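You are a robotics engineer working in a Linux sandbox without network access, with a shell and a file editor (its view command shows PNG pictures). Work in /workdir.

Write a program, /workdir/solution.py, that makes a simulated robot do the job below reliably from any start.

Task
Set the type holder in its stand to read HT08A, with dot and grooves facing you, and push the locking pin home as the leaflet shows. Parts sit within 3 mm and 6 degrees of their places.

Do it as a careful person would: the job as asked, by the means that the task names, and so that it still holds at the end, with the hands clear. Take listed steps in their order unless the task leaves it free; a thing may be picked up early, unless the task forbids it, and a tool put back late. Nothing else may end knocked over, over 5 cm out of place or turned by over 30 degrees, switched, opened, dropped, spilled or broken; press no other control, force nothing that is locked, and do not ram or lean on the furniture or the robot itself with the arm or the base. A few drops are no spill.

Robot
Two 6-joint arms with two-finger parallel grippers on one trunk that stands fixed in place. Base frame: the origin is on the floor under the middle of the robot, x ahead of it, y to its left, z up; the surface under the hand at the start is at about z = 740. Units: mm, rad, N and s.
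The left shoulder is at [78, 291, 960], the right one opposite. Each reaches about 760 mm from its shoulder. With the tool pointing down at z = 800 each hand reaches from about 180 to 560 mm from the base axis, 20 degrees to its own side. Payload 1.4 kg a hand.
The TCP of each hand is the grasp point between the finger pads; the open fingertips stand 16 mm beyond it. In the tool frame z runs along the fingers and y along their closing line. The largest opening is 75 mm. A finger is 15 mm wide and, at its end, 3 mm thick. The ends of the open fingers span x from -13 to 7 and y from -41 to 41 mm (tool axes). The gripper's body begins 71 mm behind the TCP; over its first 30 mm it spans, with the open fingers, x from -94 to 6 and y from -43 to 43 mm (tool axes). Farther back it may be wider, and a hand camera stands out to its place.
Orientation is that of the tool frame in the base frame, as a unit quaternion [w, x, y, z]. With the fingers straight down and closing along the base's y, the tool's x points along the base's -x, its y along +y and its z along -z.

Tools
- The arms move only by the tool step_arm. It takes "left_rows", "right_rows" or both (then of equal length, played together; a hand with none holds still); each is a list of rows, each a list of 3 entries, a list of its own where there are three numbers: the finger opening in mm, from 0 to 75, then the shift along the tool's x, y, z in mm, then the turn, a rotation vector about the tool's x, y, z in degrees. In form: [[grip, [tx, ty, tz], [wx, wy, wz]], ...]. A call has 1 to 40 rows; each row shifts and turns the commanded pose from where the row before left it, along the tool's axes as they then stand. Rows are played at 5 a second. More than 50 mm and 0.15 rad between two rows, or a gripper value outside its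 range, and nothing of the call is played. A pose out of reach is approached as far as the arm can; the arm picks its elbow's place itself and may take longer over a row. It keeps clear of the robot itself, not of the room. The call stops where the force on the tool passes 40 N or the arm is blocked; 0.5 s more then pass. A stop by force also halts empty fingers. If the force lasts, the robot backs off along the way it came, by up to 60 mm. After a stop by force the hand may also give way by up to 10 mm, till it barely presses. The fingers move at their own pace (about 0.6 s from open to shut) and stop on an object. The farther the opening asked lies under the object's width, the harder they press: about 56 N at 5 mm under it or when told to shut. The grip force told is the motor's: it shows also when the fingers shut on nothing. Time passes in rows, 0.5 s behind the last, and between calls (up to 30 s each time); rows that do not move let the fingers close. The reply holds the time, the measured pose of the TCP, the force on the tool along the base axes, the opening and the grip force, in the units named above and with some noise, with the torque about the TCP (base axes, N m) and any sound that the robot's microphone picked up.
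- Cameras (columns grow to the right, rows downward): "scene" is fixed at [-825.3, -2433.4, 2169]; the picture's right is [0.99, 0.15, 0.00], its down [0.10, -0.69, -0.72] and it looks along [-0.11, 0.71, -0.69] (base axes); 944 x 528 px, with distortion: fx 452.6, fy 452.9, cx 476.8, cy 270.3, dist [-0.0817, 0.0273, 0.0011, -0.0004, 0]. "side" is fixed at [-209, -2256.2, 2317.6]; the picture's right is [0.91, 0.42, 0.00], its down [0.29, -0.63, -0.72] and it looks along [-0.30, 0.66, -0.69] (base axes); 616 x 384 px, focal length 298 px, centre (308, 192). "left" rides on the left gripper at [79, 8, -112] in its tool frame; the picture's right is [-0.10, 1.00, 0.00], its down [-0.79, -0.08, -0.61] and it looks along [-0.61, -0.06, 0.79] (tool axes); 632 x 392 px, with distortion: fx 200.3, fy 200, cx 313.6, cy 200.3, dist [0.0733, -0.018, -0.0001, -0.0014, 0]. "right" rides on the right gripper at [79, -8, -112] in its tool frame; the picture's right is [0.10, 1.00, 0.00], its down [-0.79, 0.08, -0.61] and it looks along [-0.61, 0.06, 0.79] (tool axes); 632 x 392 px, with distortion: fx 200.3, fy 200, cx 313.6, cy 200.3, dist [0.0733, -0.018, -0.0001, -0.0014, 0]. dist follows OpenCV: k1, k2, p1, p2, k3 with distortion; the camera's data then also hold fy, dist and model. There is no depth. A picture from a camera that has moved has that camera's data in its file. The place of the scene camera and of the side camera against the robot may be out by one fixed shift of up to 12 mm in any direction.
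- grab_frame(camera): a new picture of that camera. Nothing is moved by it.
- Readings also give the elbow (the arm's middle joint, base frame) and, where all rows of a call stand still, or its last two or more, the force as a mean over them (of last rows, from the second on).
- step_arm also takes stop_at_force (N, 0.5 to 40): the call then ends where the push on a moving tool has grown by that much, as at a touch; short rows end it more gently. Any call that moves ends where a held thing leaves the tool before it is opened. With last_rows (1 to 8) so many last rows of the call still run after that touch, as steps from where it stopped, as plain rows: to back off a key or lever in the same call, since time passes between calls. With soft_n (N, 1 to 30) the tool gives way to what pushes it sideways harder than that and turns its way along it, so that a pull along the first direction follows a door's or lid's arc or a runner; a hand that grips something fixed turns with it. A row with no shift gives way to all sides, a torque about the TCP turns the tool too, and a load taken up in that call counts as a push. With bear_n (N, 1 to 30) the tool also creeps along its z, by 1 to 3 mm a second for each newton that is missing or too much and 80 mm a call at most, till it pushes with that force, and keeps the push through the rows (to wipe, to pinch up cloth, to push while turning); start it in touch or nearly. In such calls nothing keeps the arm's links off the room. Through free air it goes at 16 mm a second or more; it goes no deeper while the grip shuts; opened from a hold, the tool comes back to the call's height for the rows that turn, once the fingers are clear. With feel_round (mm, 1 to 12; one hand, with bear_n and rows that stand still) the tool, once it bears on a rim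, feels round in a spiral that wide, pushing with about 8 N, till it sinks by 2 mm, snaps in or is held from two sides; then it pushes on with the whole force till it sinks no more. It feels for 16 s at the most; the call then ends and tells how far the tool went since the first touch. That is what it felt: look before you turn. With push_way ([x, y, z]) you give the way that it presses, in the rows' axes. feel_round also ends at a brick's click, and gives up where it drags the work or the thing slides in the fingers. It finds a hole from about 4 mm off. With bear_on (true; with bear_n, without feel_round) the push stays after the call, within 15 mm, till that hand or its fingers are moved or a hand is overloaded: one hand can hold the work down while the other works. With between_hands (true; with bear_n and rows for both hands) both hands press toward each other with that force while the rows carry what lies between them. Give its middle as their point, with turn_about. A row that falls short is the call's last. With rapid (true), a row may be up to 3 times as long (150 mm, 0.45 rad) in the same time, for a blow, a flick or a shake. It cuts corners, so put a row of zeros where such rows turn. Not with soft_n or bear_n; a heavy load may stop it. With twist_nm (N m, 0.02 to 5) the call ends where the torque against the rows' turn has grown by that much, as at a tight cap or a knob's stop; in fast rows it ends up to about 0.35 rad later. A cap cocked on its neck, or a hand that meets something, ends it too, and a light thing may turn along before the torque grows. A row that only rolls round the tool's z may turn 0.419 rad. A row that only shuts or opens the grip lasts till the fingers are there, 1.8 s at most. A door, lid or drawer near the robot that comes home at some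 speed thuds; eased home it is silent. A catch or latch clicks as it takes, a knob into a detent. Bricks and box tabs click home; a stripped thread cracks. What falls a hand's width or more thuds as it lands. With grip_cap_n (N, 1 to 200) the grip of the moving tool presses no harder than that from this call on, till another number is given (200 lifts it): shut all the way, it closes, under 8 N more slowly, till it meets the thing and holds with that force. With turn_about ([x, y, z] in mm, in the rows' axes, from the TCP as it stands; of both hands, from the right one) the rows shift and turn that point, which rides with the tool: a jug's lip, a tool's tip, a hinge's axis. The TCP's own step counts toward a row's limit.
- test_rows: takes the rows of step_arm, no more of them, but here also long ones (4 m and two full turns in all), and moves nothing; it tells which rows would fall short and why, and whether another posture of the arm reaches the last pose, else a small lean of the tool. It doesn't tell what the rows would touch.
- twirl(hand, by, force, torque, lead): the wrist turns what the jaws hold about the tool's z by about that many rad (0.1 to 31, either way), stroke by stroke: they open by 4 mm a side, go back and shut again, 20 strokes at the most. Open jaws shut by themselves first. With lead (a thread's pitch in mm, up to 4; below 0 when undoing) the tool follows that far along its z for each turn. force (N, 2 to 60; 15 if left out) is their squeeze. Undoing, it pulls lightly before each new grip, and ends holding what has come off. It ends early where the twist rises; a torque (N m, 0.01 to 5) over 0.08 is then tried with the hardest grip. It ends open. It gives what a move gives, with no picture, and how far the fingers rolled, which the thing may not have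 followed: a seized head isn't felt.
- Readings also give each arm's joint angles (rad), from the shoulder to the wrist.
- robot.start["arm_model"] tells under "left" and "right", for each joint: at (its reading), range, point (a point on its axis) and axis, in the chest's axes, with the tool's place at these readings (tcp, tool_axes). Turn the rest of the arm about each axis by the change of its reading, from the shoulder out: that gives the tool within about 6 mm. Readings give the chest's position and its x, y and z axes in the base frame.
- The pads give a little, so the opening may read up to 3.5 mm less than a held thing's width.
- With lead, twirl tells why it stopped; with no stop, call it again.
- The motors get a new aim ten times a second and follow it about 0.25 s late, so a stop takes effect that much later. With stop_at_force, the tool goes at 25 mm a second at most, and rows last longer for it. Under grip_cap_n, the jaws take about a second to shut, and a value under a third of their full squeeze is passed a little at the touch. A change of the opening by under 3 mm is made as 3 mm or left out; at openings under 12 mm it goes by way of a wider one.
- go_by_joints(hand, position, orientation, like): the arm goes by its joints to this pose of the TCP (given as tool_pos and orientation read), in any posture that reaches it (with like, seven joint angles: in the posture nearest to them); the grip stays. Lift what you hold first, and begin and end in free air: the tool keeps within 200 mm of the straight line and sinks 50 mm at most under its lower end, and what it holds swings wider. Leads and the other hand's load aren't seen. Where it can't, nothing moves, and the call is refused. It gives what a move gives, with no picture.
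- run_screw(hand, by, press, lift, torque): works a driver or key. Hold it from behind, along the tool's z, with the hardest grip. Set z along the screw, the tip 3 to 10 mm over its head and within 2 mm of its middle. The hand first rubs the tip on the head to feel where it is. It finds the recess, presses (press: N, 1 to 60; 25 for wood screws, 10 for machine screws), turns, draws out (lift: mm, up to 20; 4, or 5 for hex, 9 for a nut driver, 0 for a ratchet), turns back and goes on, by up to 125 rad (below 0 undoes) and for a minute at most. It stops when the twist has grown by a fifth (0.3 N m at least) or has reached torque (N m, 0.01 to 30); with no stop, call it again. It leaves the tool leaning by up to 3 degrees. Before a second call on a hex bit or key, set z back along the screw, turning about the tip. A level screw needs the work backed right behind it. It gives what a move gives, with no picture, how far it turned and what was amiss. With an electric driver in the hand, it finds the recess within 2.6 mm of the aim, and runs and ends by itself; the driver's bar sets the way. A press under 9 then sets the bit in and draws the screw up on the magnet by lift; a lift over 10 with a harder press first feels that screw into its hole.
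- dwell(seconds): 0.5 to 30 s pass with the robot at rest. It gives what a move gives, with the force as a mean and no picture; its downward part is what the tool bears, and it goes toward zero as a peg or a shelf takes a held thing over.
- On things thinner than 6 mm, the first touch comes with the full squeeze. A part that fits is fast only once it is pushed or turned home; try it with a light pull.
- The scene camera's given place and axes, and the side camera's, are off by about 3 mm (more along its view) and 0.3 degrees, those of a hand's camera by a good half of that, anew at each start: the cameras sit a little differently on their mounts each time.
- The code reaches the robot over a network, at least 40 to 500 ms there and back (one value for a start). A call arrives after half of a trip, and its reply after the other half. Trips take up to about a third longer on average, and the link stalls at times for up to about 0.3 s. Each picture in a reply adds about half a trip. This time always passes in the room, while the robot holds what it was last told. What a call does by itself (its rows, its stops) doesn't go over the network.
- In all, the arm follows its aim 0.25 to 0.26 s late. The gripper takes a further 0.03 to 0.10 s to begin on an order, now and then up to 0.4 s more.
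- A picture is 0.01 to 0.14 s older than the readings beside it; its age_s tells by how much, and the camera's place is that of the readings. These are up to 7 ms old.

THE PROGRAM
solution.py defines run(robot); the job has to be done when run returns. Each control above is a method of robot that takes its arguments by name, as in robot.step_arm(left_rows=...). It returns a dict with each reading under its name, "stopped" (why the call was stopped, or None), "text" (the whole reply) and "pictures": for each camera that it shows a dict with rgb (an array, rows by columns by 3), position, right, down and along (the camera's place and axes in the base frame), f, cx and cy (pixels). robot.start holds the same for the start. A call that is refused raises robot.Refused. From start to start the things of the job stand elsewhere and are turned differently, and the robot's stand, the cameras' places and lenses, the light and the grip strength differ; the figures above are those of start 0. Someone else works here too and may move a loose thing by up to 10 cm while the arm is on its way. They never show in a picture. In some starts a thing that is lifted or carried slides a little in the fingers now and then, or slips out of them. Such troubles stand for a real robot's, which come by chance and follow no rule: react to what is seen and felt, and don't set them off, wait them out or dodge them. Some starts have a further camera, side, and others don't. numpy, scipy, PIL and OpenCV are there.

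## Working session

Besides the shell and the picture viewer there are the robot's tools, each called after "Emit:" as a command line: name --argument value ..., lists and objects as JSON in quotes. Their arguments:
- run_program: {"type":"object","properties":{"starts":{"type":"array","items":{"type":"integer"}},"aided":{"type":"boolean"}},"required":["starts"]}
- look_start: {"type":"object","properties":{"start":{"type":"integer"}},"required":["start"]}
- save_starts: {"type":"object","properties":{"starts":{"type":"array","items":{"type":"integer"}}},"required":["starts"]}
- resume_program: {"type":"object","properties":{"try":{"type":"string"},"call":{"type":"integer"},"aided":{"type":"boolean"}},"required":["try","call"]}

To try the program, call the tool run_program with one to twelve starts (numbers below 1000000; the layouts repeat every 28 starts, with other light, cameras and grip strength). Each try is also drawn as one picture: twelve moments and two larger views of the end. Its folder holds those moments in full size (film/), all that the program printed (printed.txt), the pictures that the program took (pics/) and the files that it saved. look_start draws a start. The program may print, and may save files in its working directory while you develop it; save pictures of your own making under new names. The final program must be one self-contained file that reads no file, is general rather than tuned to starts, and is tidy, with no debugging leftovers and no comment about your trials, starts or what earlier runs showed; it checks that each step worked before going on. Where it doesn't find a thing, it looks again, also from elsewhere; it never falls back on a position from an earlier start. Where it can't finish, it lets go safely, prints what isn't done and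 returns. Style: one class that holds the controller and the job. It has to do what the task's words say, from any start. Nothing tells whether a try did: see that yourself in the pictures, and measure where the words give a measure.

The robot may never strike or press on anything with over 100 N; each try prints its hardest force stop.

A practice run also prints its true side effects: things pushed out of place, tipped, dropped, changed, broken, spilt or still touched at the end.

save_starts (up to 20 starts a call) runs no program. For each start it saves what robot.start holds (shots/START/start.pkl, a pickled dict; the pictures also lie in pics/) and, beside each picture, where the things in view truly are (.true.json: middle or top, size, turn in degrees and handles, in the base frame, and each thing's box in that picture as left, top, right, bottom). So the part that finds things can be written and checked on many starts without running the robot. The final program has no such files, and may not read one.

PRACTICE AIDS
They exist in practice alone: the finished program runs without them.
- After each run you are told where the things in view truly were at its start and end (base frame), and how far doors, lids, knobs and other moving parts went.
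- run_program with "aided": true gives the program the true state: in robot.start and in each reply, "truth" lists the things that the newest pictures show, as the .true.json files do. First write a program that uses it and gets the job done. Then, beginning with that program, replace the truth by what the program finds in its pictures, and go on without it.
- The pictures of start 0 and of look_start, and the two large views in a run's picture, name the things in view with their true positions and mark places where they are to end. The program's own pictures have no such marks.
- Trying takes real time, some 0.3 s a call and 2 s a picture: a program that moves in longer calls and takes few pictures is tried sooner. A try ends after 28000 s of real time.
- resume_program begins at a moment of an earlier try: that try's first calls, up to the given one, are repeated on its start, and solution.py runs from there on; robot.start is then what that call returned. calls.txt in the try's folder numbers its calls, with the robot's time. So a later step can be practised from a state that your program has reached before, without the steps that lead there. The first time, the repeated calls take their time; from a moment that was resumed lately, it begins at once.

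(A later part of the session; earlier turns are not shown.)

```bash
cd /workdir && cat src/p_plan.py src/q_job.py
```

```text
    # ------------------------------------------------------------ planning

    def effort(self, hand, tools, lift=35):
        """A quick guess of how awkward it is to come down to each tool pose; inf where it can't be done."""
        tilt = np.degrees(np.arccos(np.clip(-tools[:, 2, 2], -1, 1)))
        costs, some = np.full(len(tools), np.inf), np.flatnonzero(tilt < 62)
        some = some[(np.min(tools[some, 2] @ HAND_CORNERS.T, axis=1) > TABLE + 1)
                    & (np.max(tools[some, 1] @ HAND_CORNERS.T, axis=1) < self.room.wall - 12)]
        margin = solve_joints(self.arms[hand], np.array([tools[some], shift(z=lift) @ tools[some]]))[1].min(axis=0)
        costs[some] = np.where(margin > 0.08, (tilt[some] / 35) ** 2 + 0.1 / np.maximum(margin, 0.08), np.inf)
        for failed in (tool for side, tool in self.failures if side == hand):
            costs += 2.0 * (norm(tools[:, :3, 3] - failed[:3, 3]) < 15) * (angle_between(tools, failed) < 25)
        return costs

    def access(self, hand, thing, pose, grasps):
        """The cost of each grasp of a thing at a pose, and the opening to come with."""
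        costs, openings = self.effort(hand, pose @ grasps), np.zeros(len(grasps))
        some = np.flatnonzero(np.isfinite(costs))
        tools, best = pose @ grasps[some], np.full(len(some), np.inf)
        for play, cost in ((16, 0), (8, 1.5)):
            opening, trying = round(thing.shape.width + play), np.flatnonzero(best > cost + 1)
            way = moved(tools[trying], np.array([0, 12, 30])[:, None, None] * way_up(tools[trying])).reshape(-1, 4, 4)
            room = self.clearance(hand, way, opening, apart=[thing])
            if thing.shape is HOLDER:
                room[box_distance(apply(inv(pose) @ way, hand_points(opening)[0][::3]), HOLDER.boxes).min(axis=1) < 3] = 0
            cost = cost + crowding(room.reshape(3, -1).min(axis=0))
            openings[some[trying[cost < best[trying]]]] = opening
            best[trying] = np.minimum(best[trying], cost)
        costs[some] += best
        return costs, openings

    def seating(self, hand, thing, seat, grasps):
        """The cost of seating a part with each grasp."""
        if hand not in seat.hands:
            return np.full(len(grasps), np.inf)
        stages = [seat_pose(seat, seat.hover, 0, seat.lean), seat_pose(seat, -1, 0, seat.lean),
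                  seat_pose(seat, -seat.least), seat_pose(seat, -seat.depth)]
        costs = seat.cost + np.max([self.effort(hand, stage @ grasps, 0) for stage in stages[:3]], axis=0)
        some = np.flatnonzero(np.isfinite(costs))
        room = [self.clearance(hand, stage @ grasps[some], thing.shape.width + 4, apart=[thing]) for stage in stages]
        costs[some] += crowding(np.min(room[:3], axis=0) + bool(self.holding(thing))) + 1.0 * (room[3] < 1.5)
        return costs

    def resting_places(self, thing):
        """Poses in which a part could stand on open parts of the table, and their costs."""
        def room(P):
            return np.where(at_voxels(self.room.table[..., None], P), self.distance(P * [1, 1, 0] + (TABLE + 7) * EZ, [thing]), 0)

        spots, radii = lattice(range(240, 600, 20), range(-200, 400, 20), [TABLE]), np.arange(0, 105, 8)
        spokes = rz(np.arange(0, 360, 15))[:, :3, 0]
        free = np.all(room(spots[:, None, None] + radii[:, None, None] * spokes) > 6, axis=2)
        free = radii[np.cumprod(free, axis=1).sum(axis=1) - 1] * free[:, 0]
        to_stand = norm(spots - self.stand.pose[:3, 3])
        costs = (120 / (free + 1.0) + norm(spots - thing.pose[:3, 3]) / 400 + to_stand / 600
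                 + 9 * (free < min(thing.shape.reach, 30) + 10) + 9 * (to_stand < 110))
        places = distinct(shift(*spots.T), -costs, 10, np.zeros((1, 3)), 60)
        costs = costs[cKDTree(spots).query(places[:, :3, 3])[1]]
        rests = [(place @ rz(yaw) @ rest, near + cost * (1 if thing.sure else 5)) for place, near in zip(places, costs) if near < 9
                 for rest, cost in thing.shape.rests for yaw in range(0, 360, 45)]
        poses, costs = np.array([pose for pose, _ in rests]).reshape(-1, 4, 4), np.array([cost for _, cost in rests])
        P = apply(poses, thing.shape.skin[::4])
        fits = np.all(room(P[:, :, None] + 14 * spokes[::4]) > 6, axis=(1, 2))
        return poses[fits], costs[fits]

    def plan(self, thing, seats, only=None):
        """The next carry of a part: to its "seat", else to a "rest" where it can be gripped anew. None if there is no way."""
        grasps, weak, bearer = thing.shape.grasps, thing.shape.costs, self.holding(thing)
        if bearer:
            grasps, weak = np.concatenate([grasps, [inv(thing.grip)]]), np.r_[weak, np.inf]
            start, openings = np.full((2, 2, len(grasps)), np.inf)
            start[HANDS.index(bearer), -1] = 0
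        else:
            start, openings = np.swapaxes([self.access(hand, thing, thing.pose, grasps) for hand in HANDS], 0, 1)
            start += weak

        def carry(costs, **goal):
            side, k = np.unravel_index(costs.argmin(), costs.shape)[-2:]
            return Record(hand=HANDS[side], grasp=grasps[k], opening=openings[side, k], cost=costs.min(), **goal)

        direct, finish = None, np.inf
        if seats:
            ways = np.array([[self.seating(hand, thing, seat, grasps) for hand in HANDS] for seat in seats])
            finish, k = ways.min(axis=0), np.min(start + ways, axis=(1, 2)).argmin()
            if only != "rest" and np.isfinite(start + ways[k]).any():
                direct = carry(start + ways[k], seat=seats[k])
            if only == "seat" or direct and direct.cost < finish.min() + REGRASP:
                return direct
        rests, prices = self.resting_places(thing)
        efforts = np.array([[self.effort(hand, rest @ grasps) for hand in HANDS] for rest in rests]) + crowding(16)
        checked = []
        while len(rests) and len(checked) < 16:
            onward, worth = finish, prices
            for _ in range(3 if seats else 0):
                worth = prices + REGRASP + np.min(efforts + weak + onward, axis=(1, 2))
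                onward = np.minimum(finish, np.min(efforts + worth[:, None, None], axis=0))
            costs = np.min(start + efforts, axis=(1, 2)) + worth
            costs[checked] -= 0.3 * len(checked)
            k = costs.argmin()
            if not costs[k] < (direct.cost if direct else np.inf):
                break
            if k in checked:
                return carry(start + efforts[k] + worth[k], seat=None, rest=rests[k])
            efforts[k] = [self.access(hand, thing, rests[k], grasps)[0] for hand in HANDS]
            checked.append(k)
        return direct

    # ------------------------------------------------------------ handling

    def check_place(self, hand, thing, reach):
        """Makes sure from the hand's camera that a part still lies about where it was; gives its pose by the arm's reckoning."""
        view, before = self.look(hand), thing.pose
        refit(thing, [view], spread((2, 2, 0.4), (0.4, 0.4, 3)), across_view(view, before[:3, 3], reach) * [1, 1, 0],
              self.others(thing), reaches=(3, 2, 1.5, 1.5), wobble=0.2)
        if thing.samples < 25:
            thing.pose = before
        elif thing.agreement < 0.33 or norm(thing.pose[:3, 3] - before[:3, 3]) > reach + 2:
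            thing.pose = before
            self.lose(thing)
            raise Trouble(f"the {title(thing.name)} is not where it was")
        return view.reckoned @ inv(view.pose) @ thing.pose

    def grasp(self, thing, step):
        hand, arm = step.hand, self.arms[step.hand]
        tool = thing.pose @ step.grasp
        way = way_up(tool)
        self.move(hand, self.raised(hand, tool, way), [tool])
        tool = self.check_place(hand, thing, 9) @ step.grasp
        arm.grip = step.opening
        self.straight(hand, moved(tool, 28 * way), 14)
        tool = self.check_place(hand, thing, 4) @ step.grasp
        self.straight(hand, moved(tool, 3 * way), 6)
        self.settle(hand, moved(tool, 3 * way))
        self.straight(hand, moved(tool, -thing.shape.sink * way), 2)
        self.set_grip(hand, 0)
        arm.held, thing.grip, thing.lifted = thing, inv(step.grasp), True
        self.check_hold(hand)

    def check_hold(self, hand):
        thing = self.arms[hand].held
        if not -3.5 < self.opening(hand) - thing.shape.width < 1.5:
            self.arms[hand].held = None
            self.lose(thing)
            raise Trouble(f"the {title(thing.name)} is not in the grip")

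    def lose(self, thing):
        if self.parts.get(thing.name) is thing or thing.lifted:
            self.last_seen[thing.name if thing.sure else None] = thing.pose[:3, 3]
        self.forget(thing)

    def two_views(self, hand, points, axis, anchored):
        """This hand's picture, and so many from the other hand that the points show from two sides of an axis."""
        held, views, eyes = [arm.held for arm in self.arms.values() if arm.held], [], []
        for k in range(3):
            across = unit(np.cross(axis, eyes[-1] if eyes else EZ))
            view = self.look_at(other_hand(hand), points, lambda sights: np.abs(sights @ across)) if k else self.look(hand)
            if view is None:
                break
            view.trusted = not anchored or anchor(view, self.fixed, self.others(*self.fixed) + held)
            views.append(view)
            if view.trusted and in_sight(view, np.array(points), ()).any():
                eyes.append(unit(view.pose[:3, 3] - np.mean(points, axis=0)))
            if len(eyes) == 2:
                break
        return views

    def measure_grip(self, hand, points, axis, anchored, anew=True):
        """Finds how the part sits in the hand; gives its pose in the tool as the arm reckons it."""
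        thing = self.arms[hand].held
        self.check_hold(hand)
        views, others, shape = self.two_views(hand, points, axis, anchored), self.others(), detailed(thing)
        tool = views[0].pose @ inv(true_mount(self.arms[hand]))
        poses, move, turn = [tool @ thing.grip], (1, 0.5, 1), (0.5, 1, 0.5)
        if anew:
            move, turn = (3, 0.7, 3), (0.7, 4, 0.7)
        if not views[0].trusted and len(views) > 2:
            views, move = views[1:], 3
        if anew:
            x, z, pitch = lattice(np.arange(-10, 11, 2), np.arange(-10, 11, 2), np.arange(-30, 31, 3)).T
            slid = tool @ shift(x, 0, z + PAD) @ ry(pitch) @ shift(z=-PAD) @ thing.grip
            poses += list(distinct(slid, edge_score(shape.sketch, slid, fit_for(shape, views), 1), 3, shape.boxes[0], 6))
        fits = [refit(sighting(shape, pose), views, spread(move, turn, tool), others=others,
                      wobble=0.3 if anchored else 0.8, reaches=(4, 3, 2, 2, 1.5, 1.5)[0 if anew else 2:]) for pose in poses]
        best = max(fits, key=lambda fit: fit.agreement + 0.08 * (fit is fits[0]))
        thing.pose, thing.agreement = best.pose, best.agreement
        thing.grip = inv(tool) @ best.pose
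        return inv(self.tool(hand)) @ best.pose

    def let_go(self, hand):
        arm = self.arms[hand]
        thing, arm.held = arm.held, None
        self.set_grip(hand, thing.shape.width + 9)
        self.rise(hand)
        self.set_grip(hand, 75)

    def set_down(self, hand, thing, rest):
        self.move(hand, self.raised(hand, rest @ inv(thing.grip)), [rest @ inv(thing.grip)])
        self.check_hold(hand)
        self.straight(hand, shift(z=25) @ rest @ inv(thing.grip), 12)
        tool = rest @ inv(self.measure_grip(hand, [apply(thing.pose, thing.shape.centre) - 10 * EZ], EZ, False))
        if not self.access(hand, thing, rest, inv(thing.grip)[None])[0][0] < np.inf:
            return self.rise(hand)
        self.straight(hand, shift(z=3) @ tool, 6)
        self.settle(hand, shift(z=3) @ tool)
        self.follow(hand, between(shift(z=3) @ tool, shift(z=-1) @ tool, 4),
                    np.outer(np.arange(4) > 1, -thing.shape.weight * EZ))
        self.let_go(hand)
        thing.pose = rest

    def lead_in(self, hand, thing, seat, grip):
        """Leans the part into the hole's mouth, rubs it to the far wall, sets it upright and lowers it.

        Gives whether it went in."""
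        def tool(height, aside=0.0, lean=0.0):
            return seat_pose(seat, height, aside, lean) @ inv(grip)

        def lead(*stops):
            """A stop holds the rows to it, height, aside, lean, press, sideways force and that force's turn."""
            rows = np.vstack([np.linspace(a[1:], b[1:], b[0] + 1)[1:] for a, b in zip(stops, stops[1:])])
            forces = rows[:, 4:5] * (rz(rows[:, 5])[:, :3, :3] @ unit(seat.low)) - np.outer(rows[:, 3], EZ)
            self.follow(hand, [tool(*row[:3]) for row in rows], forces @ seat.hole[:3, :3].T, apply(grip @ seat.foot, seat.low))
            return apply(inv(seat.hole) @ self.tool(hand) @ grip @ seat.foot, seat.low) - seat.low

        arm, bias, lean, press, slide = self.arms[hand], -seat.bias, seat.lean, seat.press, seat.slide
        self.straight(hand, tool(3, bias, lean), 2)
        self.settle(hand, tool(3, bias, lean), 0.7)
        rim = lead((0, 3, bias, lean, 0, 0, 0), (4, -2, bias, lean, press, 0, 0), (1, -2, bias, lean, press, 0, 0))[2] - seat.dip
        arm.goal = solve_joints(arm, tool(rim, bias, lean))[0]
        rubbing = [(3, rim, 0, lean, 0, slide, turn) for turn in (0, seat.rub, -seat.rub, seat.rub, -seat.rub, 0)]
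        upright, entered = (8, rim - 3, 0, 0, press, slide / 2, 0), (3, -11, 0, 0, press, slide / 4, 0)
        lead((0, rim, bias, lean, 0, 0, 0), *rubbing)
        at = lead(rubbing[-1], upright)
        if at[2] > -2 or norm(at[:2]) > 7 or lead(upright, entered)[2] > -6.5:
            return False
        depths = np.linspace(seat.least, seat.depth, 9)
        room = self.clearance(hand, [seat_pose(seat, -depth) @ inv(thing.grip) for depth in depths])
        depth = depths[np.flatnonzero(np.r_[room[1:] < 1.5, True])[0]]
        push = seat.push if depth == seat.depth else press
        lead(entered, (int(depth / 4), -depth, 0, 0, press, 0, 0), (3, -depth, 0, 0, push, 0, 0))
        return True

    def find_bore(self, hand, seat, grip):
        """Pokes round the bore's mouth with the pin's tip; gives whether it went in."""
        for down, aside in PROBES:
            outside, inside = (seat.hole @ shift(down, aside, height) @ inv(grip @ seat.foot) for height in (5, -19))
            self.straight(hand, outside, 6)
            self.settle(hand, outside)
            self.straight(hand, inside, 3, hold=3)
            if (inv(seat.hole) @ self.tool(hand) @ grip @ seat.foot)[2, 3] < -11:
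                return True
            self.straight(hand, outside, 6)
        return False

    def drive(self, hand, seat, grip):
        """Pushes the pin along the bore, harder where it sticks and firmly at the end."""
        start, way = self.tool(hand), -seat.hole[:3, 2]
        length = seat.depth + 2 + (inv(seat.hole) @ start @ grip @ seat.foot)[2, 3]
        stops, push = [0.0], 0
        while push < seat.push:
            gone = (self.tool(hand)[:3, 3] - start[:3, 3]) @ way
            if gone < stops[-1] - 4 or stops[-1] >= length:
                stops, push = stops[-1:], push + 4
            else:
                stops, push = spaced(stops[-1], min(max(gone, stops[-1]) + 16, length), 4)[1:], 0
            self.follow(hand, moved(start, np.outer(stops, way)), push * way, grip[:3, 3])

    def insert(self, hand, thing, seat):
        axis, mouth, grip = seat.hole[:3, 2], seat.hole[:3, 3], thing.grip

        def tool(height, aside=0.0, lean=seat.lean):
            return seat_pose(seat, height, aside, lean) @ inv(grip)

        self.move(hand, self.raised(hand, tool(seat.hover, 2)), [tool(0), tool(-seat.least, 0, 0)])
        for height, aside in ((seat.hover, 2), (6, -seat.bias / 2)):
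            self.check_hold(hand)
            self.straight(hand, tool(height, aside), 8)
            grip = self.measure_grip(hand, [mouth + 2 * axis, apply(thing.pose @ seat.foot, -EZ)], axis, True,
                                     height == seat.hover)
            if not self.seating(hand, thing, seat, inv(thing.grip)[None])[0] < np.inf:
                return self.rise(hand)
        self.give_way(hand, [tool(0), tool(-seat.least - 30, 0, 0), shift(z=50) @ tool(-seat.least, 0, 0)])
        entered = False
        try:
            entered = self.find_bore(hand, seat, grip) if thing.shape is PIN else self.lead_in(hand, thing, seat, grip)
        finally:
            if not entered:
                self.straight(hand, tool(seat.hover), 6)
        if not entered:
            self.misses.append((thing.name, seat.index))
            raise Trouble(f"the {title(thing.name)} didn't go in")
        self.finish(hand, thing, seat, grip)

    def finish(self, hand, thing, seat, grip):
        """Takes a part that has entered its seat home, lets go of it and checks it."""
        try:
            if thing.shape is PIN:
                self.drive(hand, seat, grip)
        finally:
            self.follow(hand, [self.tool(hand)], -thing.shape.weight * EZ)
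            self.let_go(hand)
        self.check_seat(thing, seat, [self.look(hand)])

    def check_seat(self, thing, seat, views):
        """Measures from the front how far a part stands out of its seat. If it is home, it counts as fixed."""
        axis, home, others = seat.hole[:3, 2], seat_pose(seat, -seat.depth), self.others(thing)
        thing.pose = home
        for side in (0, -0.6, 0.6):
            front = self.look_from([seat.hole[:3, 3] + 8 * axis], unit(self.stand.pose[:3, :3] @ [side, -1, 0.7]))
            views = views + [front] * bool(front)
            seen = [view for view in views if anchor(view, self.fixed, self.others(*self.fixed))]
            thing.pose = home
            refit(thing, seen, spread((0.7, 0.7, 4), 1.2, seat.hole), np.outer(np.arange(-1, seat.depth + 3, 0.7), axis),
                  others, reaches=(2, 2, 1.5, 1.5), wobble=0.3)
            proud = (thing.pose[:3, 3] - home[:3, 3]) @ axis
            if thing.agreement > 0.36 and proud < 1.5:
                break
        if thing.agreement < 0.36:
            self.lose(thing)
            raise Trouble(f"the {title(thing.name)} isn't seen in its place")
        if thing.shape is TYPE:
            read = sighting(TYPE, thing.pose)
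            read_type(read, sum(read_view(view, thing.pose, others) for view in seen), others)
            if read.sure and (read.name != thing.name or angle_between(read.pose, home) > 45):
                self.forget(thing)
                self.things.append(read)
                self.enrol(read)
                raise Trouble(f"the slot for {thing.name} reads wrong")
        if proud > 1.8:
            raise Trouble(f"the {title(thing.name)} isn't home")
        self.fixed.append(thing)

    # ------------------------------------------------------------ the job

    def seats(self, name):
        seats = holder_seats(self.stand.pose)
        if name != "holder":
            holder = self.parts["holder"].pose if self.done("holder") else seat_pose(seats[0], -seats[0].depth)
            seats = pin_seats(holder) if name == "pin" else type_seats(holder, WORD.index(name))
        for index, seat in enumerate(seats):
            seat.index, seat.cost = index, seat.cost + self.misses.count((name, index))
        return seats

    def carry(self, thing, seats=(), only=None):
        """One carry of a part: to its seat or to an open place, as the plan has it."""
        step = self.plan(thing, seats, only)
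        if step is None:
            raise Trouble(f"no way to grip the {title(thing.name)}")
        if not self.holding(thing):
            with self.risking(step.hand, thing.pose @ step.grasp):
                self.grasp(thing, step)
                if only == "seat":
                    return self.finish(step.hand, thing, step.seat, thing.grip)
                self.rise(step.hand)
                self.check_hold(step.hand)
        if step.seat:
            with self.risking(step.hand, seat_pose(step.seat, -step.seat.least) @ step.grasp):
                self.insert(step.hand, thing, step.seat)
        else:
            with self.risking(step.hand, step.rest @ step.grasp):
                self.set_down(step.hand, thing, step.rest)

    @contextmanager
    def risking(self, hand, tool):
        """If a step fails, later plans shun its tool pose."""
        self.failures.append((hand, tool))
        yield
        self.failures.pop()

    def put_aside(self, thing):
        self.carry(thing, self.seats(thing.name) if thing.sure and thing.name in ORDER else (), "rest")

    def loose_near(self, shape, pose, gap, apart):
        """The loose parts within a gap of a shape at a pose, nearest first."""
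        things = [thing for thing in self.others(apart, *self.fixed) if thing.shape in (TYPE, HOLDER, PIN)]
        gaps = [box_distance(apply(inv(pose) @ thing.pose, thing.shape.skin), shape.boxes).min() for thing in things]
        return [things[i] for i in np.argsort(gaps) if gaps[i] < gap]

    def done(self, name):
        return self.parts.get(name) in self.fixed

    def unread(self):
        return [thing for thing in self.things if thing.shape is TYPE and self.parts.get(thing.name) is not thing]

    def find(self, name):
        """One more effort to find a part: where it was last seen, among unread types, or all over the table."""
        shape = {"holder": HOLDER, "pin": PIN}.get(name, TYPE)
        unread = self.unread() if shape is TYPE else []
        fresh = [thing for thing in unread if not thing.inspected]
        loose = [thing for thing in unread if thing.pose[2, 3] < TABLE + 19 or set(LETTERS) - set(WORD) <= set(self.parts)]
        if name in self.last_seen or None in self.last_seen:
            point = self.last_seen.pop(name if name in self.last_seen else None)
            near = norm(VOXELS[:, :2] - point[:2]).reshape(GRID)[..., 0] < 190
            self.search(shape, self.look_round(point), self.area & near)
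        elif fresh:
            self.inspect(max(fresh, key=merit))
        elif loose:
            thing = max(loose, key=merit)
            thing.inspected = False
            self.carry(thing, self.seats(name), "rest")
        else:
            self.surveys += 1
            self.search(shape, self.survey(20 * (-1) ** self.surveys), self.area)

    def advance(self, name):
        """The next thing to be done for a part."""
        thing, seats = self.parts.get(name), self.seats(name)
        for arm in self.arms.values():
            if arm.held:
                return self.carry(thing, seats) if arm.held is thing else self.put_aside(arm.held)
        if thing is None:
            return self.find(name)
        if not thing.sure and not self.inspect(thing):
            return self.carry(thing, seats, "rest") if self.parts.get(name) is thing else None
        home = seat_pose(seats[0], -seats[0].depth)
        blockers = self.loose_near(thing.shape, home, 38 if name == "holder" else 8, thing)
        if blockers:
            return self.put_aside(blockers[0])
        foot = (inv(seats[0].hole) @ thing.pose @ seats[0].foot)[:3, 3]
        self.carry(thing, seats, "seat" if name == "pin" and norm(foot[:2]) < 6 and foot[2] < 0 else None)

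    def recover(self):
        """Brings both hands up clear, open unless they still hold a part."""
        for hand, arm in self.arms.items():
            try:
                if arm.held:
                    self.check_hold(hand)
                    self.rise(hand)
            except Trouble as trouble:
                print(trouble)
            if not arm.held and arm.grip < 75:
                self.set_grip(hand, max(arm.grip, 24, self.opening(hand) + 9))
                self.rise(hand)
                self.set_grip(hand, 75)

    def attempt(self, action, *arguments):
        """Does an action; after a mishap it tells of it and gets the hands clear."""
        try:
            return action(*arguments)
        except (Trouble, self.robot.Refused, ValueError, IndexError) as mishap:
            print(mishap)
            if action != self.recover:
                self.attempt(self.recover)

    def work(self):
        self.attempt(self.take_stock)
        for name in ORDER if self.room else ():
            for _ in range(30):
                if not self.done(name):
                    self.attempt(self.advance, name)
            if not self.done(name):
                break
        for hand, arm in self.arms.items():
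            for _ in range(2):
                if arm.held:
                    self.attempt(self.put_aside, arm.held)
            self.attempt(self.park, hand)
        missing = [title(name) for name in ORDER if not self.done(name)]
        print("Not in place: " + ", ".join(missing) if missing else f"The holder reads {WORD} and is locked.")


def run(robot):
    TypeSetter(robot).work()
```

```bash
cd /workdir && grep -l feel_round runs/*/calls.txt dev/*.py 2>/dev/null | head -20; cat dev/leads.py; python3 dev/leads.py '0[45][891]' 053; cat dev/exp.py; cat dev/loader.py
```

```text
import re,glob,sys,numpy as np
np.set_printoptions(precision=1,suppress=True,linewidth=160)
num=lambda s:[float(x) for x in re.findall(r'-?\d+\.?\d*',s)]
for pat in sys.argv[1:]:
    R=[]
    for f in sorted(glob.glob(f'/workdir/runs/{pat}_*/log.txt')):
        for l in open(f):
            if ' plan ' in l and 'low' in l: low=np.array(num(l.split('low')[1])); name=l.split()[3]; hand=l.split()[4]
            if ' slip ' in l: g=num(l.split('slip')[1])
            if ' lead ' in l and 'None' not in l:
                v=num(l.split('lead')[1]); w=low[:2]/np.linalg.norm(low[:2]); n=np.array([-w[1],w[0]])
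                R.append([name=='holder','True' in l,np.dot(v[:2],w),np.dot(v[:2],n),v[2],v[3],np.dot(v[4:6],w),np.dot(v[4:6],n),v[6],g[8]])
    R=np.array(R)
    for h in (0,1):
        for ok in (0,1):
            m=(R[:,0]==h)&(R[:,1]==ok)
            if m.any(): print(pat,'holder' if h else 'type  ','ok  ' if ok else 'fail',m.sum(),R[m,2:].mean(0),R[m,2:].std(0))
0[45][891] type   fail 4 [-3.6 -0.1 -2.6  2.5  5.8  1.1 -2.  -1.6] [1.4 2.9 1.  1.7 3.8 0.8 2.  1.5]
0[45][891] type   ok   27 [-3.4 -0.8 -2.3  4.3  2.3  0.6 -3.4 -0.7] [1.  0.9 1.8 2.5 0.9 1.  2.6 1.2]
0[45][891] holder ok   6 [-2.  -0.3 -2.6 -0.8  2.8 -0.4 -3.7 -1.8] [1.9 1.1 2.5 3.5 0.5 2.  3.4 0.9]
053 type   fail 13 [-3.  -0.4 -0.6  2.3  8.3 -1.7 -1.5 -2.2] [0.9 2.6 1.9 2.8 3.4 2.6 3.4 2. ]
053 type   ok   8 [-3.2 -0.8 -2.3  3.8  2.2 -0.5 -4.1 -1.7] [1.3 1.4 2.3 3.1 1.5 0.7 4.3 1.2]
053 holder fail 5 [-1.9 -0.8 -1.1 -3.   6.5 -1.6 -1.1 -1.2] [0.9 0.5 1.1 0.6 0.9 2.  1.  0.5]
053 holder ok   3 [-1.5 -0.1 -3.3 -0.3  3.4  0.8 -4.5 -1.6] [1.2 0.8 2.2 5.2 1.2 1.5 3.3 1.2]
from dbg import *
import traceback,warnings; warnings.filterwarnings("ignore","Gimbal")
class Counted:
    def __init__(s,r,n=0): s.r=r; s.start=r.start; s.n=n; s.Refused=r.Refused; s.T={}
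    def __getattr__(s,n):
        def f(**kw):
            s.n+=1; o=getattr(s.r,n)(**kw); s.last=o
            if n=='grab_frame' and o.get('truth'): s.T={NAMES.get(t['name'],t['name']):t for t in o['truth']}
            if n=='test_rows' and ('short' in o['text'] and 'no row' not in o['text'].lower()): print('   test_rows',o['text'][:200].replace(chr(10),' | '))
            if o.get('stopped'): print('   !! stopped',o['stopped'],'call',s.n)
            return o
        return f
def f1(v): return '['+' '.join(f'{x:.1f}' for x in v)+']'
KEEP=False
class X(TypeSetter):
    before=None
    def say(s,*a): print(f'[{s.robot.n} t{s.reply["clock"]:.0f}]',*a,file=LOG,flush=True)
    def advance(s,name):
        s.ck(name); return super().advance(name)
    def ck(s,name):
        r=s.robot; s.robot=None; s.n0=r.n; rep=s.reply; s.reply={k:v for k,v in rep.items() if k not in('pictures','truth')}
        dump(s,f'/workdir/dev/ck/run/{os.getcwd().split("start")[-1]}_{rep["clock"]:.1f}.pkl'); s.robot=r
        s.say('== CK',name)
    def take_stock(s):
        if s.room: return
        super().take_stock(); s.say('stock',' '.join(f'{n}:{t.agreement:.2f}'+('' if t.sure else '?') for n,t in s.parts.items()),'unread',len(s.unread()),'stand',ps(s.stand.pose))
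    def plan(s,T,seats,only=None):
        p=super().plan(T,seats,only)
        if p: s.say('plan',T.name,p.hand,f'c{p.cost:.1f} o{p.opening:.0f}',gdesc(p.grasp),f'low {f1(p.seat.low)}' if p.seat else 'rest '+ps(p.rest))
        else: s.say('plan NONE',T.name,ps(T.pose))
        return p
    def shot(s,tag,views,things,centre=None,keep=False):
        if KEEP or keep: dump(Record(views=[Record(**{k:x for k,x in v.__dict__.items() if k in('pose','lens','rgb','clear','hand')}) for v in views],things=things,others=s.others(*things),truth=s.robot.T.get(things[0].name),before=X.before,hue={h:a.hue for h,a in s.arms.items()},tools={h:s.tool(h) for h in HANDS},stand=s.stand.pose),f'{s.robot.n:03d}_{tag}.pkl')
        grid([draw(v,things,size=400,centre=centre or things[0],pad=22,others=s.others(*things),dots=tag!='insp',gain=1.6 if tag=='insp' else 1) for v in views],3,f'{s.robot.n:03d}_{tag}.png')
    def check_place(s,hand,T,reach):
        X.before=b=T.pose
        try: return super().check_place(hand,T,reach)
        finally: s.shot('place',[X.seen],[T]); s.say('  place',f'm{X.seen.matches}',f1(twist_between(X.seen.reckoned@inv(s.arms[hand].mount),X.seen.pose@inv(s.arms[hand].mount))*[1,1,1,57,57,57]),f'a{T.agreement:.2f} n{T.samples:.0f}',f1(twist_between(b,T.pose)*[1,1,1,57,57,57]))
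    all=[]; log=None
    def look(s,hand): s.__class__.seen=super().look(hand); X.all=X.all[-3:]+[s.seen]; X.log is not None and X.log.append(s.seen); return s.seen
    def two_views(s,*a):
        V=super().two_views(*a); X.V=V
        if len(V)<2: s.say('  ONE VIEW'); s.keep('oneview',a)
        return V
    def keep(s,tag,extra=None):
        r=s.robot; s.robot=None; s.reply={k:v for k,v in s.reply.items() if k not in('pictures','truth')}
        dump((s,extra),f'{r.n:03d}_{tag}.pkl'); s.robot=r
    def measure_grip(s,hand,points,axis,anchored,*a):
        T=s.arms[hand].held; b=T.grip; X.before=T.pose; g=super().measure_grip(hand,points,axis,anchored,*a)
        s.say('  grip',f'w{s.opening(hand)} a{T.agreement:.2f}','anch',*[f'{getattr(v,"agreement",0):.2f}/{v.matches}' for v in X.V],'slip',f1(twist_between(b,T.grip)*[1,1,1,57,57,57]),'corr',f1(twist_between(T.grip,g)*[1,1,1,57,57,57]))
        T.pose=s.tool(hand)@g; s.shot('grip',X.V,[T]+(s.fixed if anchored else [])); return g
    seat=None
    def play(s,hand,aims):
        try: super().play(hand,aims)
        except Trouble: s.say('PLAY',ps(aims[-1]),s.reply['stopped'],[l for l in s.reply['text'].split(chr(10)) if 'reach' in l],s.arm_gap(hand,[s.tool(hand)])); raise
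    def follow(s,hand,poses,force=np.zeros(3),*a,**k):
        super().follow(hand,poses,force,*a,**k); T=s.arms[hand].held
        if X.seat and T and np.any(force):
            g=sys._getframe(2).f_locals.get('grip',T.grip); P=inv(X.seat.hole)@s.tool(hand)@g@X.seat.foot
            X.stages.append(f1(apply(P,X.seat.low)-X.seat.low)+f'{np.array(s.reply[hand+"_ft_force"])@X.seat.hole[:3,2]:.0f}')
    def lead_in(s,hand,T,seat,grip):
        X.stages=[]; X.seat=seat; ok=None
        try: ok=super().lead_in(hand,T,seat,grip); return ok
        finally: s.say('  lead',ok,' '.join(X.stages).replace('  ',' ').replace('[ ','[')); X.seat=None
    def find_bore(s,hand,seat,grip):
        n=s.robot.n; ok=super().find_bore(hand,seat,grip); s.say('  bore',ok,'calls',s.robot.n-n,f1((inv(seat.hole)@s.tool(hand)@grip@seat.foot)[:3,3])); return ok
    def drive(s,hand,seat,grip):
        n=s.robot.n; super().drive(hand,seat,grip); s.say('  drive calls',s.robot.n-n,f1((inv(seat.hole)@s.tool(hand)@grip@seat.foot)[:3,3]))
    def check_seat(s,T,seat,views):
        X.all=list(views)
        try: super().check_seat(T,seat,views)
        finally:
            t=s.robot.T.get(T.name); s.say('  seat',f'a{T.agreement:.2f}',[round(float(v.agreement),2) for v in X.all],f1(twist_between(seat_pose(seat,-seat.depth),T.pose)*[1,1,1,57,57,57]),t and (t['centre'],t['yaw'],t['tilt']) or '')
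            s.shot('seat',X.all,[T]+[o for o in s.fixed if o is not T])
    def find(s,name):
        super().find(name); s.say('  find',name,name in s.parts and ps(s.parts[name].pose),'unread',len(s.unread()))
    def inspect(s,T):
        X.log=[]; r=super().inspect(T); V=X.log; X.log=None
        if V:
            s.shot('insp',V,[T],keep=True); s.say('  elev',[int(np.degrees(np.arcsin(unit(v.pose[:3,3]-T.pose[:3,3])[2]))) for v in V],[int(norm(v.pose[:3,3]-T.pose[:3,3])) for v in V])
        s.say('  inspect',T.name,r,f'a{T.agreement:.2f} e{getattr(T,"evidence",0):.0f}',ps(T.pose)); return r
    def attempt(s,action,*a):
        def logged(*a):
            try: return action(*a)
            except Trouble as e: s.say('!!',e); raise
            except Exception: s.say('!!!! EXC'); traceback.print_exc(file=LOG); raise
        if action==s.recover:
            try: logged()
            except Exception: pass
        else: super().attempt(logged,*a)
def run(robot):
    global T0,LOG; T0=time.time(); LOG=open('log.txt','w'); out=sys.stdout; sys.stdout=open('prints.txt','w') if 'work' in open('/workdir/dev/todo.py').read() else LOG
    if robot.start.get('clock',0)>0:
        F=glob.glob(f'/workdir/dev/ck/run/{os.getcwd().split("start")[-1]}_*.pkl'); c=robot.start['clock']; gap=lambda f:abs(float(f.split('_')[-1][:-4])-c)
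        best=min(map(gap,F)); f=max([f for f in F if gap(f)<best+1.5],key=os.path.getmtime); print('resume',c,f)
        j=undump(f); j.__dict__.setdefault('misses',[]); j.robot=Counted(robot,j.n0); j.note(robot.start); [a.masks.clear() for a in j.arms.values()]
    else: j=X(Counted(robot))
    try: exec(open('/workdir/dev/todo.py').read(),{**globals(),'j':j})
    except Exception: traceback.print_exc(file=LOG)
    j.say('end',round(time.time()-T0)); sys.stdout=out
import sys
sys.path.insert(0,'/workdir/dev')
from exp import run
```

```bash
cd /workdir && ls runs | tr '\n' ' '; echo; sed -n 60,66p runs/053_start8/calls.txt | cut -c1-300; grep -l -i -E "feel|bear" runs/*/calls.txt runs/*/printed.txt runs/*/*.py dev/*.py 2>/dev/null | head; cat dev/dbg.py | head -70
```

```text
003_start2 004_start2 005_start2 006_start2 007_start2 008_start2 009_start2 010_start11 011_start11 012_start11 013_start11 014_start11 015_start11 016_start11 017_start4 017_start7 018_start14 018_start20 018_start25 018_start3 018_start5 018_start6 018_start8 018_start9 019_start11 020_start11 021_start11 022_start11 023_start11 024_start11 025_start11 026_start11 027_start11 028_start11 029_start11 030_start11 031_start11 032_start11 033_start11 034_start11 035_start11 036_start11 037_start11 038_start11 039_start11 040_start11 041_start11 042_start11 043_start11 044_start11 045_start11 046_start11 047_start0 048_start0 049_start3 049_start4 049_start6 049_start8 050_start6 051_start1 051_start14 051_start2 051_start5 051_start6 051_start7 051_start8 051_start9 052_start6 053_start14 053_start6 053_start7 053_start8 054_start8 
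60 150.8 s step_arm
61 151.8 s step_arm
62 152.8 s step_arm
63 154.6 s step_arm
64 155.7 s step_arm
65 158.5 s step_arm
66 160.3 s step_arm
runs/012_start11/printed.txt
dev/sol.py
import sys,pickle,time,os
sys.path.insert(0,'/workdir/dev')
from sol import *
np.set_printoptions(precision=2,suppress=True,linewidth=190)
DOWN=ry(180)
class Logged:
    def __init__(s,r): s.r=r; s.start=r.start; s.log=[('start',{},r.start)]; s.Refused=r.Refused
    def __getattr__(s,n):
        def f(**kw):
            o=getattr(s.r,n)(**kw); s.log.append((n,kw,o)); return o
        return f
    def save(s): pickle.dump(s.log,open('log.pkl','wb'))
class Fake:
    class Refused(Exception): pass
    def __init__(s,L): s.start=L[0][2]
    def grab_frame(s,camera): return s.next
def load(run):
    import glob
    d=glob.glob(f'/workdir/runs/{int(run):03d}_*')[0] if str(run).isdigit() else run
    L=pickle.load(open(d+'/log.pkl','rb'))
    if L[0][2].get('clock',0)>0: L[0]=('start',{},pickle.load(open('/workdir/shots/%d/start.pkl'%int(d.split('start')[-1]),'rb')))
    r=Fake(L); j=TypeSetter(r); j.dir=d; j.L=L
    return j
def views(j,upto=None):
    j.views=[]
    for i,(n,kw,o) in enumerate(j.L[1:],1):
        if 'clock' in o: j.note(o)
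        if n=='grab_frame':
            j.robot.next=o; v=TypeSetter.look(j,kw['camera']); v.call=i; v.truth=o.get('truth'); j.views.append(v)
            if upto and len(j.views)>=upto: break
    return j.views
def showcal(j):
    for h,a in j.arms.items():
        p=a.errors; print(h,'off',np.degrees(p[:6]),'mount',p[6:9],np.degrees(p[9:12]),'sag',np.degrees(p[12:18]),'back',np.degrees(p[18:]))
def grid(ims,cols=3,out='/workdir/pics/m.png'):
    ims=[np.dstack([i]*3) if i.ndim==2 else i for i in ims]
    rows=[ims[i:i+cols] for i in range(0,len(ims),cols)]
    rows=[np.hstack([np.pad(i,((0,max(j.shape[0] for j in r)-i.shape[0]),(0,3),(0,0))) for i in r]) for r in rows if r]
    W=max(r.shape[1] for r in rows); cv2.imwrite(out,np.vstack([np.pad(r,((0,3),(0,W-r.shape[1]),(0,0))) for r in rows])[...,::-1].astype(np.uint8))
def euler(M): return Rotation.from_matrix(M[:3,:3]).as_euler('xyz',True)
def draw(v,things,size=460,pad=14,gain=1.,dots=True,centre=None,others=()):
    U=[project(v,outline(detailed(t),t.pose,v,[o for o in [*things,*others] if o is not t])[0]) for t in things]
    A=project(v,np.vstack([apply(t.pose,t.shape.skin) for t in (things if centre is None else [centre])])); A=A[A[:,0]>-900]
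    if not len(A): return np.zeros((size,size,3),np.uint8)
    c=(A.min(0)+A.max(0))/2;h=(A.max(0)-A.min(0)).max()/2+pad; s=size/2/h
    W=np.array([[s,0,s*(h-c[0])],[0,s,s*(h-c[1])]]);im=cv2.warpAffine(v.rgb,W,(size,size),flags=cv2.INTER_CUBIC)
    im=np.clip(255*(im/255.*gain)**(0.8 if gain>1 else 1),0,255).astype(np.uint8)
    if dots:
      for u,col in zip(U,[(0,255,0),(255,255,0),(255,0,255),(0,255,255)]*9):
        for p in u@W[:,:2].T+W[:,2]: cv2.circle(im,tuple(int(x) for x in p*16),12,col,-1,cv2.LINE_AA,4)
    return im
thing=sighting
def seterr(j,f='/workdir/dev/err11.pkl'):
    for h,(e,hue) in pickle.load(open(f,'rb')).items(): j.arms[h].errors=e; j.arms[h].hue=hue
    return j
def ps(M): return f'{M[:3,3]} {euler(M)}'
import glob
SETS={int(d.split('start')[-1]):d for d in sorted(glob.glob('/workdir/runs/01[789]_*')) if os.path.exists(d+'/log.pkl') and os.path.getsize(d+'/log.pkl')>1e7}
NAMES={'figure eight type':'8','figure zero type':'0','type holder':'holder','locking pin':'pin',**{f'letter {c} type':c.upper() for c in 'ahtvmx'}}
def dataset(s,fresh=False):
    j=load(SETS[s]); V=views(j); f=f'/workdir/dev/ck/cal{s}.pkl'
    if fresh or not os.path.exists(f):
        t=time.time(); j.calibrate(V)
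        pickle.dump(({h:(a.errors,a.hue) for h,a in j.arms.items()},[v.scatter for v in V]),open(f,'wb'))
    E,S=pickle.load(open(f,'rb'))
    for h,(e,hue) in E.items(): j.arms[h].errors=e; j.arms[h].hue=hue
    for v,sc in zip(V,S): v.scatter=sc; place_view(j.arms[v.hand],v); mark_table(v,j.arms[v.hand].hue)
    j.T={NAMES.get(t['name'],t['name']):t for v in V for t in v.truth}
    return j,V
PAL=np.array([(0,0,60),(200,200,200),(200,120,40),(0,0,0),(255,255,0),(255,0,0),(0,140,255),(0,200,0)],np.uint8)
```

```bash
cd /workdir && grep -h -E " lead | plan | grip " runs/053_start8/log.txt | cut -c1-210 | head -60
```

```text
[42 t90] plan T left c13.2 o30 [ 3. -0.  0.] x[ 1.  -0.   0.2] z[ 0.2 -0.  -1. ] rest [380.  360.  761.5] [ 0.  0. 90.]
[58 t147]   grip w13.2 a0.53 anch 0.00/64 slip [0.3 0.2 0.6 -0.1 -0.5 0.0] corr [-2.0 -1.0 -0.8 -0.0 -0.2 0.2]
[66 t160] plan holder left c4.8 o43 [  0.    0.  -13.5] x[ 1. -0.  0.] z[ 0. -0. -1.] low [-0.0 -9.0 -0.0]
[82 t189]   grip w26.9 a0.60 anch 0.60/129 0.60/24 slip [-0.9 0.5 -2.4 0.5 -0.4 0.0] corr [0.2 -0.9 -0.3 0.3 -0.3 0.3]
[85 t191]   grip w26.9 a0.67 anch 0.60/89 0.55/23 slip [0.2 0.1 -0.7 0.2 0.1 0.2] corr [0.9 -0.6 -1.1 0.3 -0.1 0.2]
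[94 t208]   lead False [-1.1 0.8 0.4]-3 [1.3 -6.2 -1.5]-2 [-0.6 -4.8 1.3]-5
[96 t213] plan holder left c5.3 oinf [  0.75   0.32 -16.61] x[1. 0. 0.] z[ 0. -0. -1.] low [-0.0 -9.0 -0.0]
[100 t216]   grip w26.9 a0.65 anch 0.64/108 0.60/21 slip [0.0 -0.1 -0.2 0.3 0.1 -0.1] corr [-1.6 -0.5 0.4 0.6 -0.4 0.2]
[103 t219]   grip w26.9 a0.58 anch 0.64/93 0.58/20 slip [-0.2 0.1 -0.1 0.3 0.0 0.0] corr [1.0 0.1 -0.3 0.4 -0.3 0.1]
[112 t236]   lead False [-0.5 1.4 -0.5]-3 [0.1 -7.9 0.8]-5 [-2.9 -2.8 0.9]-5
[114 t241] plan holder left c9.5 oinf [  0.87   0.18 -16.94] x[1. 0. 0.] z[ 0. -0. -1.] low [-0.0 -9.0 -0.0]
[118 t245]   grip w26.9 a0.61 anch 0.63/100 0.59/21 slip [0.3 -0.1 0.4 0.0 0.0 0.0] corr [-2.0 -0.9 0.2 0.5 -0.4 -0.1]
[121 t248]   grip w26.9 a0.59 anch 0.66/92 0.59/20 slip [-0.2 0.1 -0.4 0.2 0.1 0.1] corr [1.2 -0.3 -0.1 0.5 -0.3 0.3]
[132 t269]   lead True [0.9 0.8 -5.9]-5 [2.0 -1.7 -6.1]-4 [-0.6 -1.0 -8.5]-5 [0.5 -0.7 -15.3]-5 [1.1 -0.8 -39.8]10
[140 t285] plan H left c4.1 o30 [ 0.  0. 11.] x[-0.9  0.  -0.3] z[ 0.3  0.  -0.9] low [7.0 -7.0 0.0]
[158 t315]   grip w13.2 a0.57 anch 0.67/159 0.67/150 slip [0.4 0.4 -2.4 0.7 -2.9 -0.4] corr [0.5 2.8 -4.5 -0.4 0.5 0.2]
[161 t318]   grip w13.2 a0.59 anch 0.64/122 0.69/146 slip [-0.2 0.1 -0.4 0.5 0.8 -0.3] corr [0.8 1.4 -1.5 -0.1 0.6 0.3]
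[172 t339]   lead True [-4.1 1.7 -1.8]10 [0.5 -2.2 -4.3]-2 [1.2 -1.6 -3.2]-2 [-0.1 -1.0 -15.7]2 [0.0 -2.4 -23.7]8
[180 t354] plan T left c4.8 o30 [ 3.  0. 11.] x[-0.9  0.  -0.3] z[ 0.3  0.  -0.9] low [7.0 -7.0 0.0]
[194 t386]   grip w13.0 a0.63 anch 0.71/161 0.68/146 slip [0.9 0.4 -1.7 0.4 -1.4 -0.4] corr [-0.7 1.5 -1.6 0.4 0.2 0.2]
[197 t388]   grip w13.0 a0.56 anch 0.63/128 0.68/147 slip [0.6 0.1 -0.8 0.3 0.3 -0.2] corr [1.0 2.0 -1.6 0.3 0.5 0.3]
[208 t409]   lead True [-2.1 0.8 -0.5]2 [2.7 -1.9 -0.4]-2 [0.6 -1.4 -6.4]-1 [-0.2 -0.8 -16.6]-0 [-0.6 -0.6 -20.8]9
[220 t437] plan 0 left c16.6 o30 [0. 0. 6.] x[-0.  -0.9 -0.5] z[ 0.   0.5 -0.9] rest [440.  340.  761.5] [0. 0. 0.]
[238 t470]   grip w13.2 a0.52 anch 0.00/53 0.00/36 slip [-1.3 0.3 -2.2 -0.2 1.4 0.4] corr [1.0 -0.1 -1.9 0.2 0.4 -0.1]
[248 t484] plan 0 left c4.8 o30 [ 3.  0. 11.] x[-0.9  0.  -0.3] z[ 0.3  0.  -0.9] low [7.0 -7.0 0.0]
[264 t518]   grip w13.0 a0.57 anch 0.67/162 0.64/155 slip [1.0 0.2 -0.1 0.3 0.1 -0.3] corr [-1.8 1.9 -2.7 0.5 -0.0 0.5]
[267 t520]   grip w13.0 a0.56 anch 0.61/136 0.63/150 slip [0.5 0.2 -0.7 0.1 0.8 -0.1] corr [-0.7 2.8 -5.0 0.1 0.2 0.6]
[276 t537]   lead False [-2.2 3.5 2.1]1 [2.4 -6.2 2.9]-1 [4.1 -3.4 3.6]-1
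[278 t543] plan 0 left c4.5 oinf [ 4.6  -0.53 10.86] x[-0.9  0.  -0.4] z[ 0.4  0.  -0.9] low [7.0 -7.0 0.0]
[282 t546]   grip w13.0 a0.59 anch 0.65/151 0.65/157 slip [-0.3 -0.0 0.2 -0.1 -0.9 -0.1] corr [-0.7 3.3 -5.5 0.1 0.3 0.3]
[285 t549]   grip w13.0 a0.57 anch 0.62/137 0.63/152 slip [0.1 -0.0 0.3 0.0 0.8 -0.1] corr [0.1 1.7 -2.8 0.3 0.3 0.0]
[294 t566]   lead False [-3.1 1.7 -1.8]3 [7.1 -6.3 -2.3]1 [6.5 -4.8 0.7]1
[296 t572] plan 0 left c7.5 oinf [ 4.25 -0.49 11.21] x[-0.9  0.  -0.4] z[ 0.4  0.  -0.9] low [7.0 -7.0 0.0]
[300 t576]   grip w13.0 a0.60 anch 0.69/152 0.64/151 slip [-0.1 0.1 -0.4 -0.0 -0.9 -0.1] corr [0.9 3.9 -4.8 0.2 0.5 0.1]
[303 t578]   grip w13.0 a0.58 anch 0.62/142 0.64/152 slip [0.1 0.1 0.1 0.1 0.9 -0.1] corr [1.6 2.5 -2.6 0.4 0.4 0.1]
[310 t593]   lead False [-2.8 2.5 0.9]1 [1.7 -9.6 -1.0]-1 [2.2 -5.5 0.9]-0
[312 t599] plan 0 left c10.5 oinf [ 4.42 -0.72 10.97] x[-0.9  0.  -0.4] z[ 0.4  0.  -0.9] low [7.0 -7.0 0.0]
[316 t603]   grip w13.0 a0.59 anch 0.68/151 0.63/154 slip [-0.2 0.0 0.1 -0.0 -0.7 0.1] corr [0.6 2.7 -2.2 0.4 0.6 0.0]
[319 t606]   grip w13.0 a0.56 anch 0.62/143 0.63/153 slip [0.4 -0.0 -0.5 0.1 0.7 -0.1] corr [0.3 1.7 -1.8 0.5 0.4 0.1]
[330 t627]   lead True [-1.6 0.7 -7.0]3 [2.1 -2.5 -11.6]-1 [1.0 -0.9 -11.6]-1 [-0.1 -1.2 -19.0]0 [-0.0 -2.3 -24.8]9
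[348 t670] plan 8 left c34.4 o30 [-3.  0.  0.] x[ 0.3  0.  -0.9] z[0.9 0.  0.3] rest [340. 300. 747.] [-0. 90.  0.]
[394 t796] plan 8 left c36.2 o30 [-3.  0.  0.] x[ 0.3  0.  -0.9] z[0.9 0.  0.3] rest [340. 300. 747.] [-0. 90.  0.]
[410 t826]   grip w13.2 a0.63 anch 0.00/61 slip [-1.9 0.2 3.1 0.0 2.5 0.0] corr [0.6 -2.0 -0.5 0.5 0.1 0.2]
[421 t846] plan 8 left c10.8 o30 [-3.  0. 18.] x[-0.5  0.  -0.9] z[ 0.9  0.  -0.5] low [7.0 7.0 0.0]
[440 t880]   grip w13.0 a0.63 anch 0.59/50 0.63/91 slip [0.0 0.2 0.5 0.5 -0.4 -0.4] corr [-2.6 3.4 -4.4 -0.7 0.8 -0.1]
[445 t885]   grip w13.0 a0.61 anch 0.53/27 0.69/43 slip [0.1 0.1 -0.6 0.1 0.1 -0.1] corr [-2.7 1.6 -2.5 -0.6 0.9 0.4]
[454 t902]   lead False [-1.1 -2.8 0.7]3 [9.5 6.7 5.5]-1 [6.7 2.6 0.7]2
[456 t907] plan 8 left c7.3 oinf [-2.79 -0.57 18.04] x[-0.5  0.  -0.9] z[ 0.9  0.  -0.5] low [7.0 -7.0 0.0]
[460 t912]   grip w13.0 a0.75 anch 0.60/39 0.66/45 slip [-0.0 0.2 0.3 0.1 0.6 -0.0] corr [0.3 3.7 -4.2 -0.4 1.1 0.4]
[463 t915]   grip w13.0 a0.70 anch 0.57/27 0.66/44 slip [0.2 0.1 -0.6 0.1 -0.4 0.0] corr [0.1 0.8 0.2 0.3 0.8 0.5]
[472 t932]   lead False [-2.5 0.9 -2.3]3 [6.2 -7.0 -3.4]1 [5.4 -4.6 0.7]1
[474 t938] plan 8 left c10.1 oinf [-2.49 -0.84 18.01] x[-0.5  0.  -0.9] z[ 0.9  0.  -0.5] low [7.0 7.0 0.0]
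[478 t943]   grip w13.0 a0.68 anch 0.56/44 0.67/46 slip [-4.6 -0.1 -0.3 -0.0 -0.1 0.1] corr [-0.8 2.3 -1.9 -0.3 0.6 -0.0]
[481 t946]   grip w13.0 a0.60 anch 0.50/31 0.68/45 slip [0.4 0.0 -1.2 -0.1 0.1 0.1] corr [-3.5 1.5 -3.5 -0.7 0.8 0.5]
[492 t966]   lead True [-1.3 -3.3 0.3]6 [3.3 0.8 3.2]2 [-0.7 -0.2 -9.7]1 [1.0 0.1 -6.9]4 [1.0 0.6 -4.1]1
[500 t982] plan A left c7.4 o30 [ 3.  0. 18.] x[-0.8  0.  -0.6] z[ 0.6  0.  -0.8] low [7.0 -7.0 0.0]
[516 t1008]   grip w13.2 a0.56 anch 0.68/166 0.60/93 slip [-1.7 0.4 -2.2 0.6 -0.5 -0.6] corr [1.7 1.7 -1.1 0.0 0.9 0.1]
[521 t1013]   grip w13.2 a0.46 anch 0.61/106 0.58/80 slip [0.3 0.1 -0.6 0.0 0.2 -0.3] corr [0.7 2.8 -1.9 -0.0 0.9 0.0]
[530 t1029]   lead False [-3.1 -1.0 0.5]3 [8.3 -10.0 -1.3]-2 [3.1 -3.4 0.7]-0
[532 t1035] plan A left c6.3 oinf [ 3.75 -0.7  15.  ] x[-0.8  0.  -0.6] z[ 0.6  0.  -0.8] low [7.0 -7.0 0.0]
```

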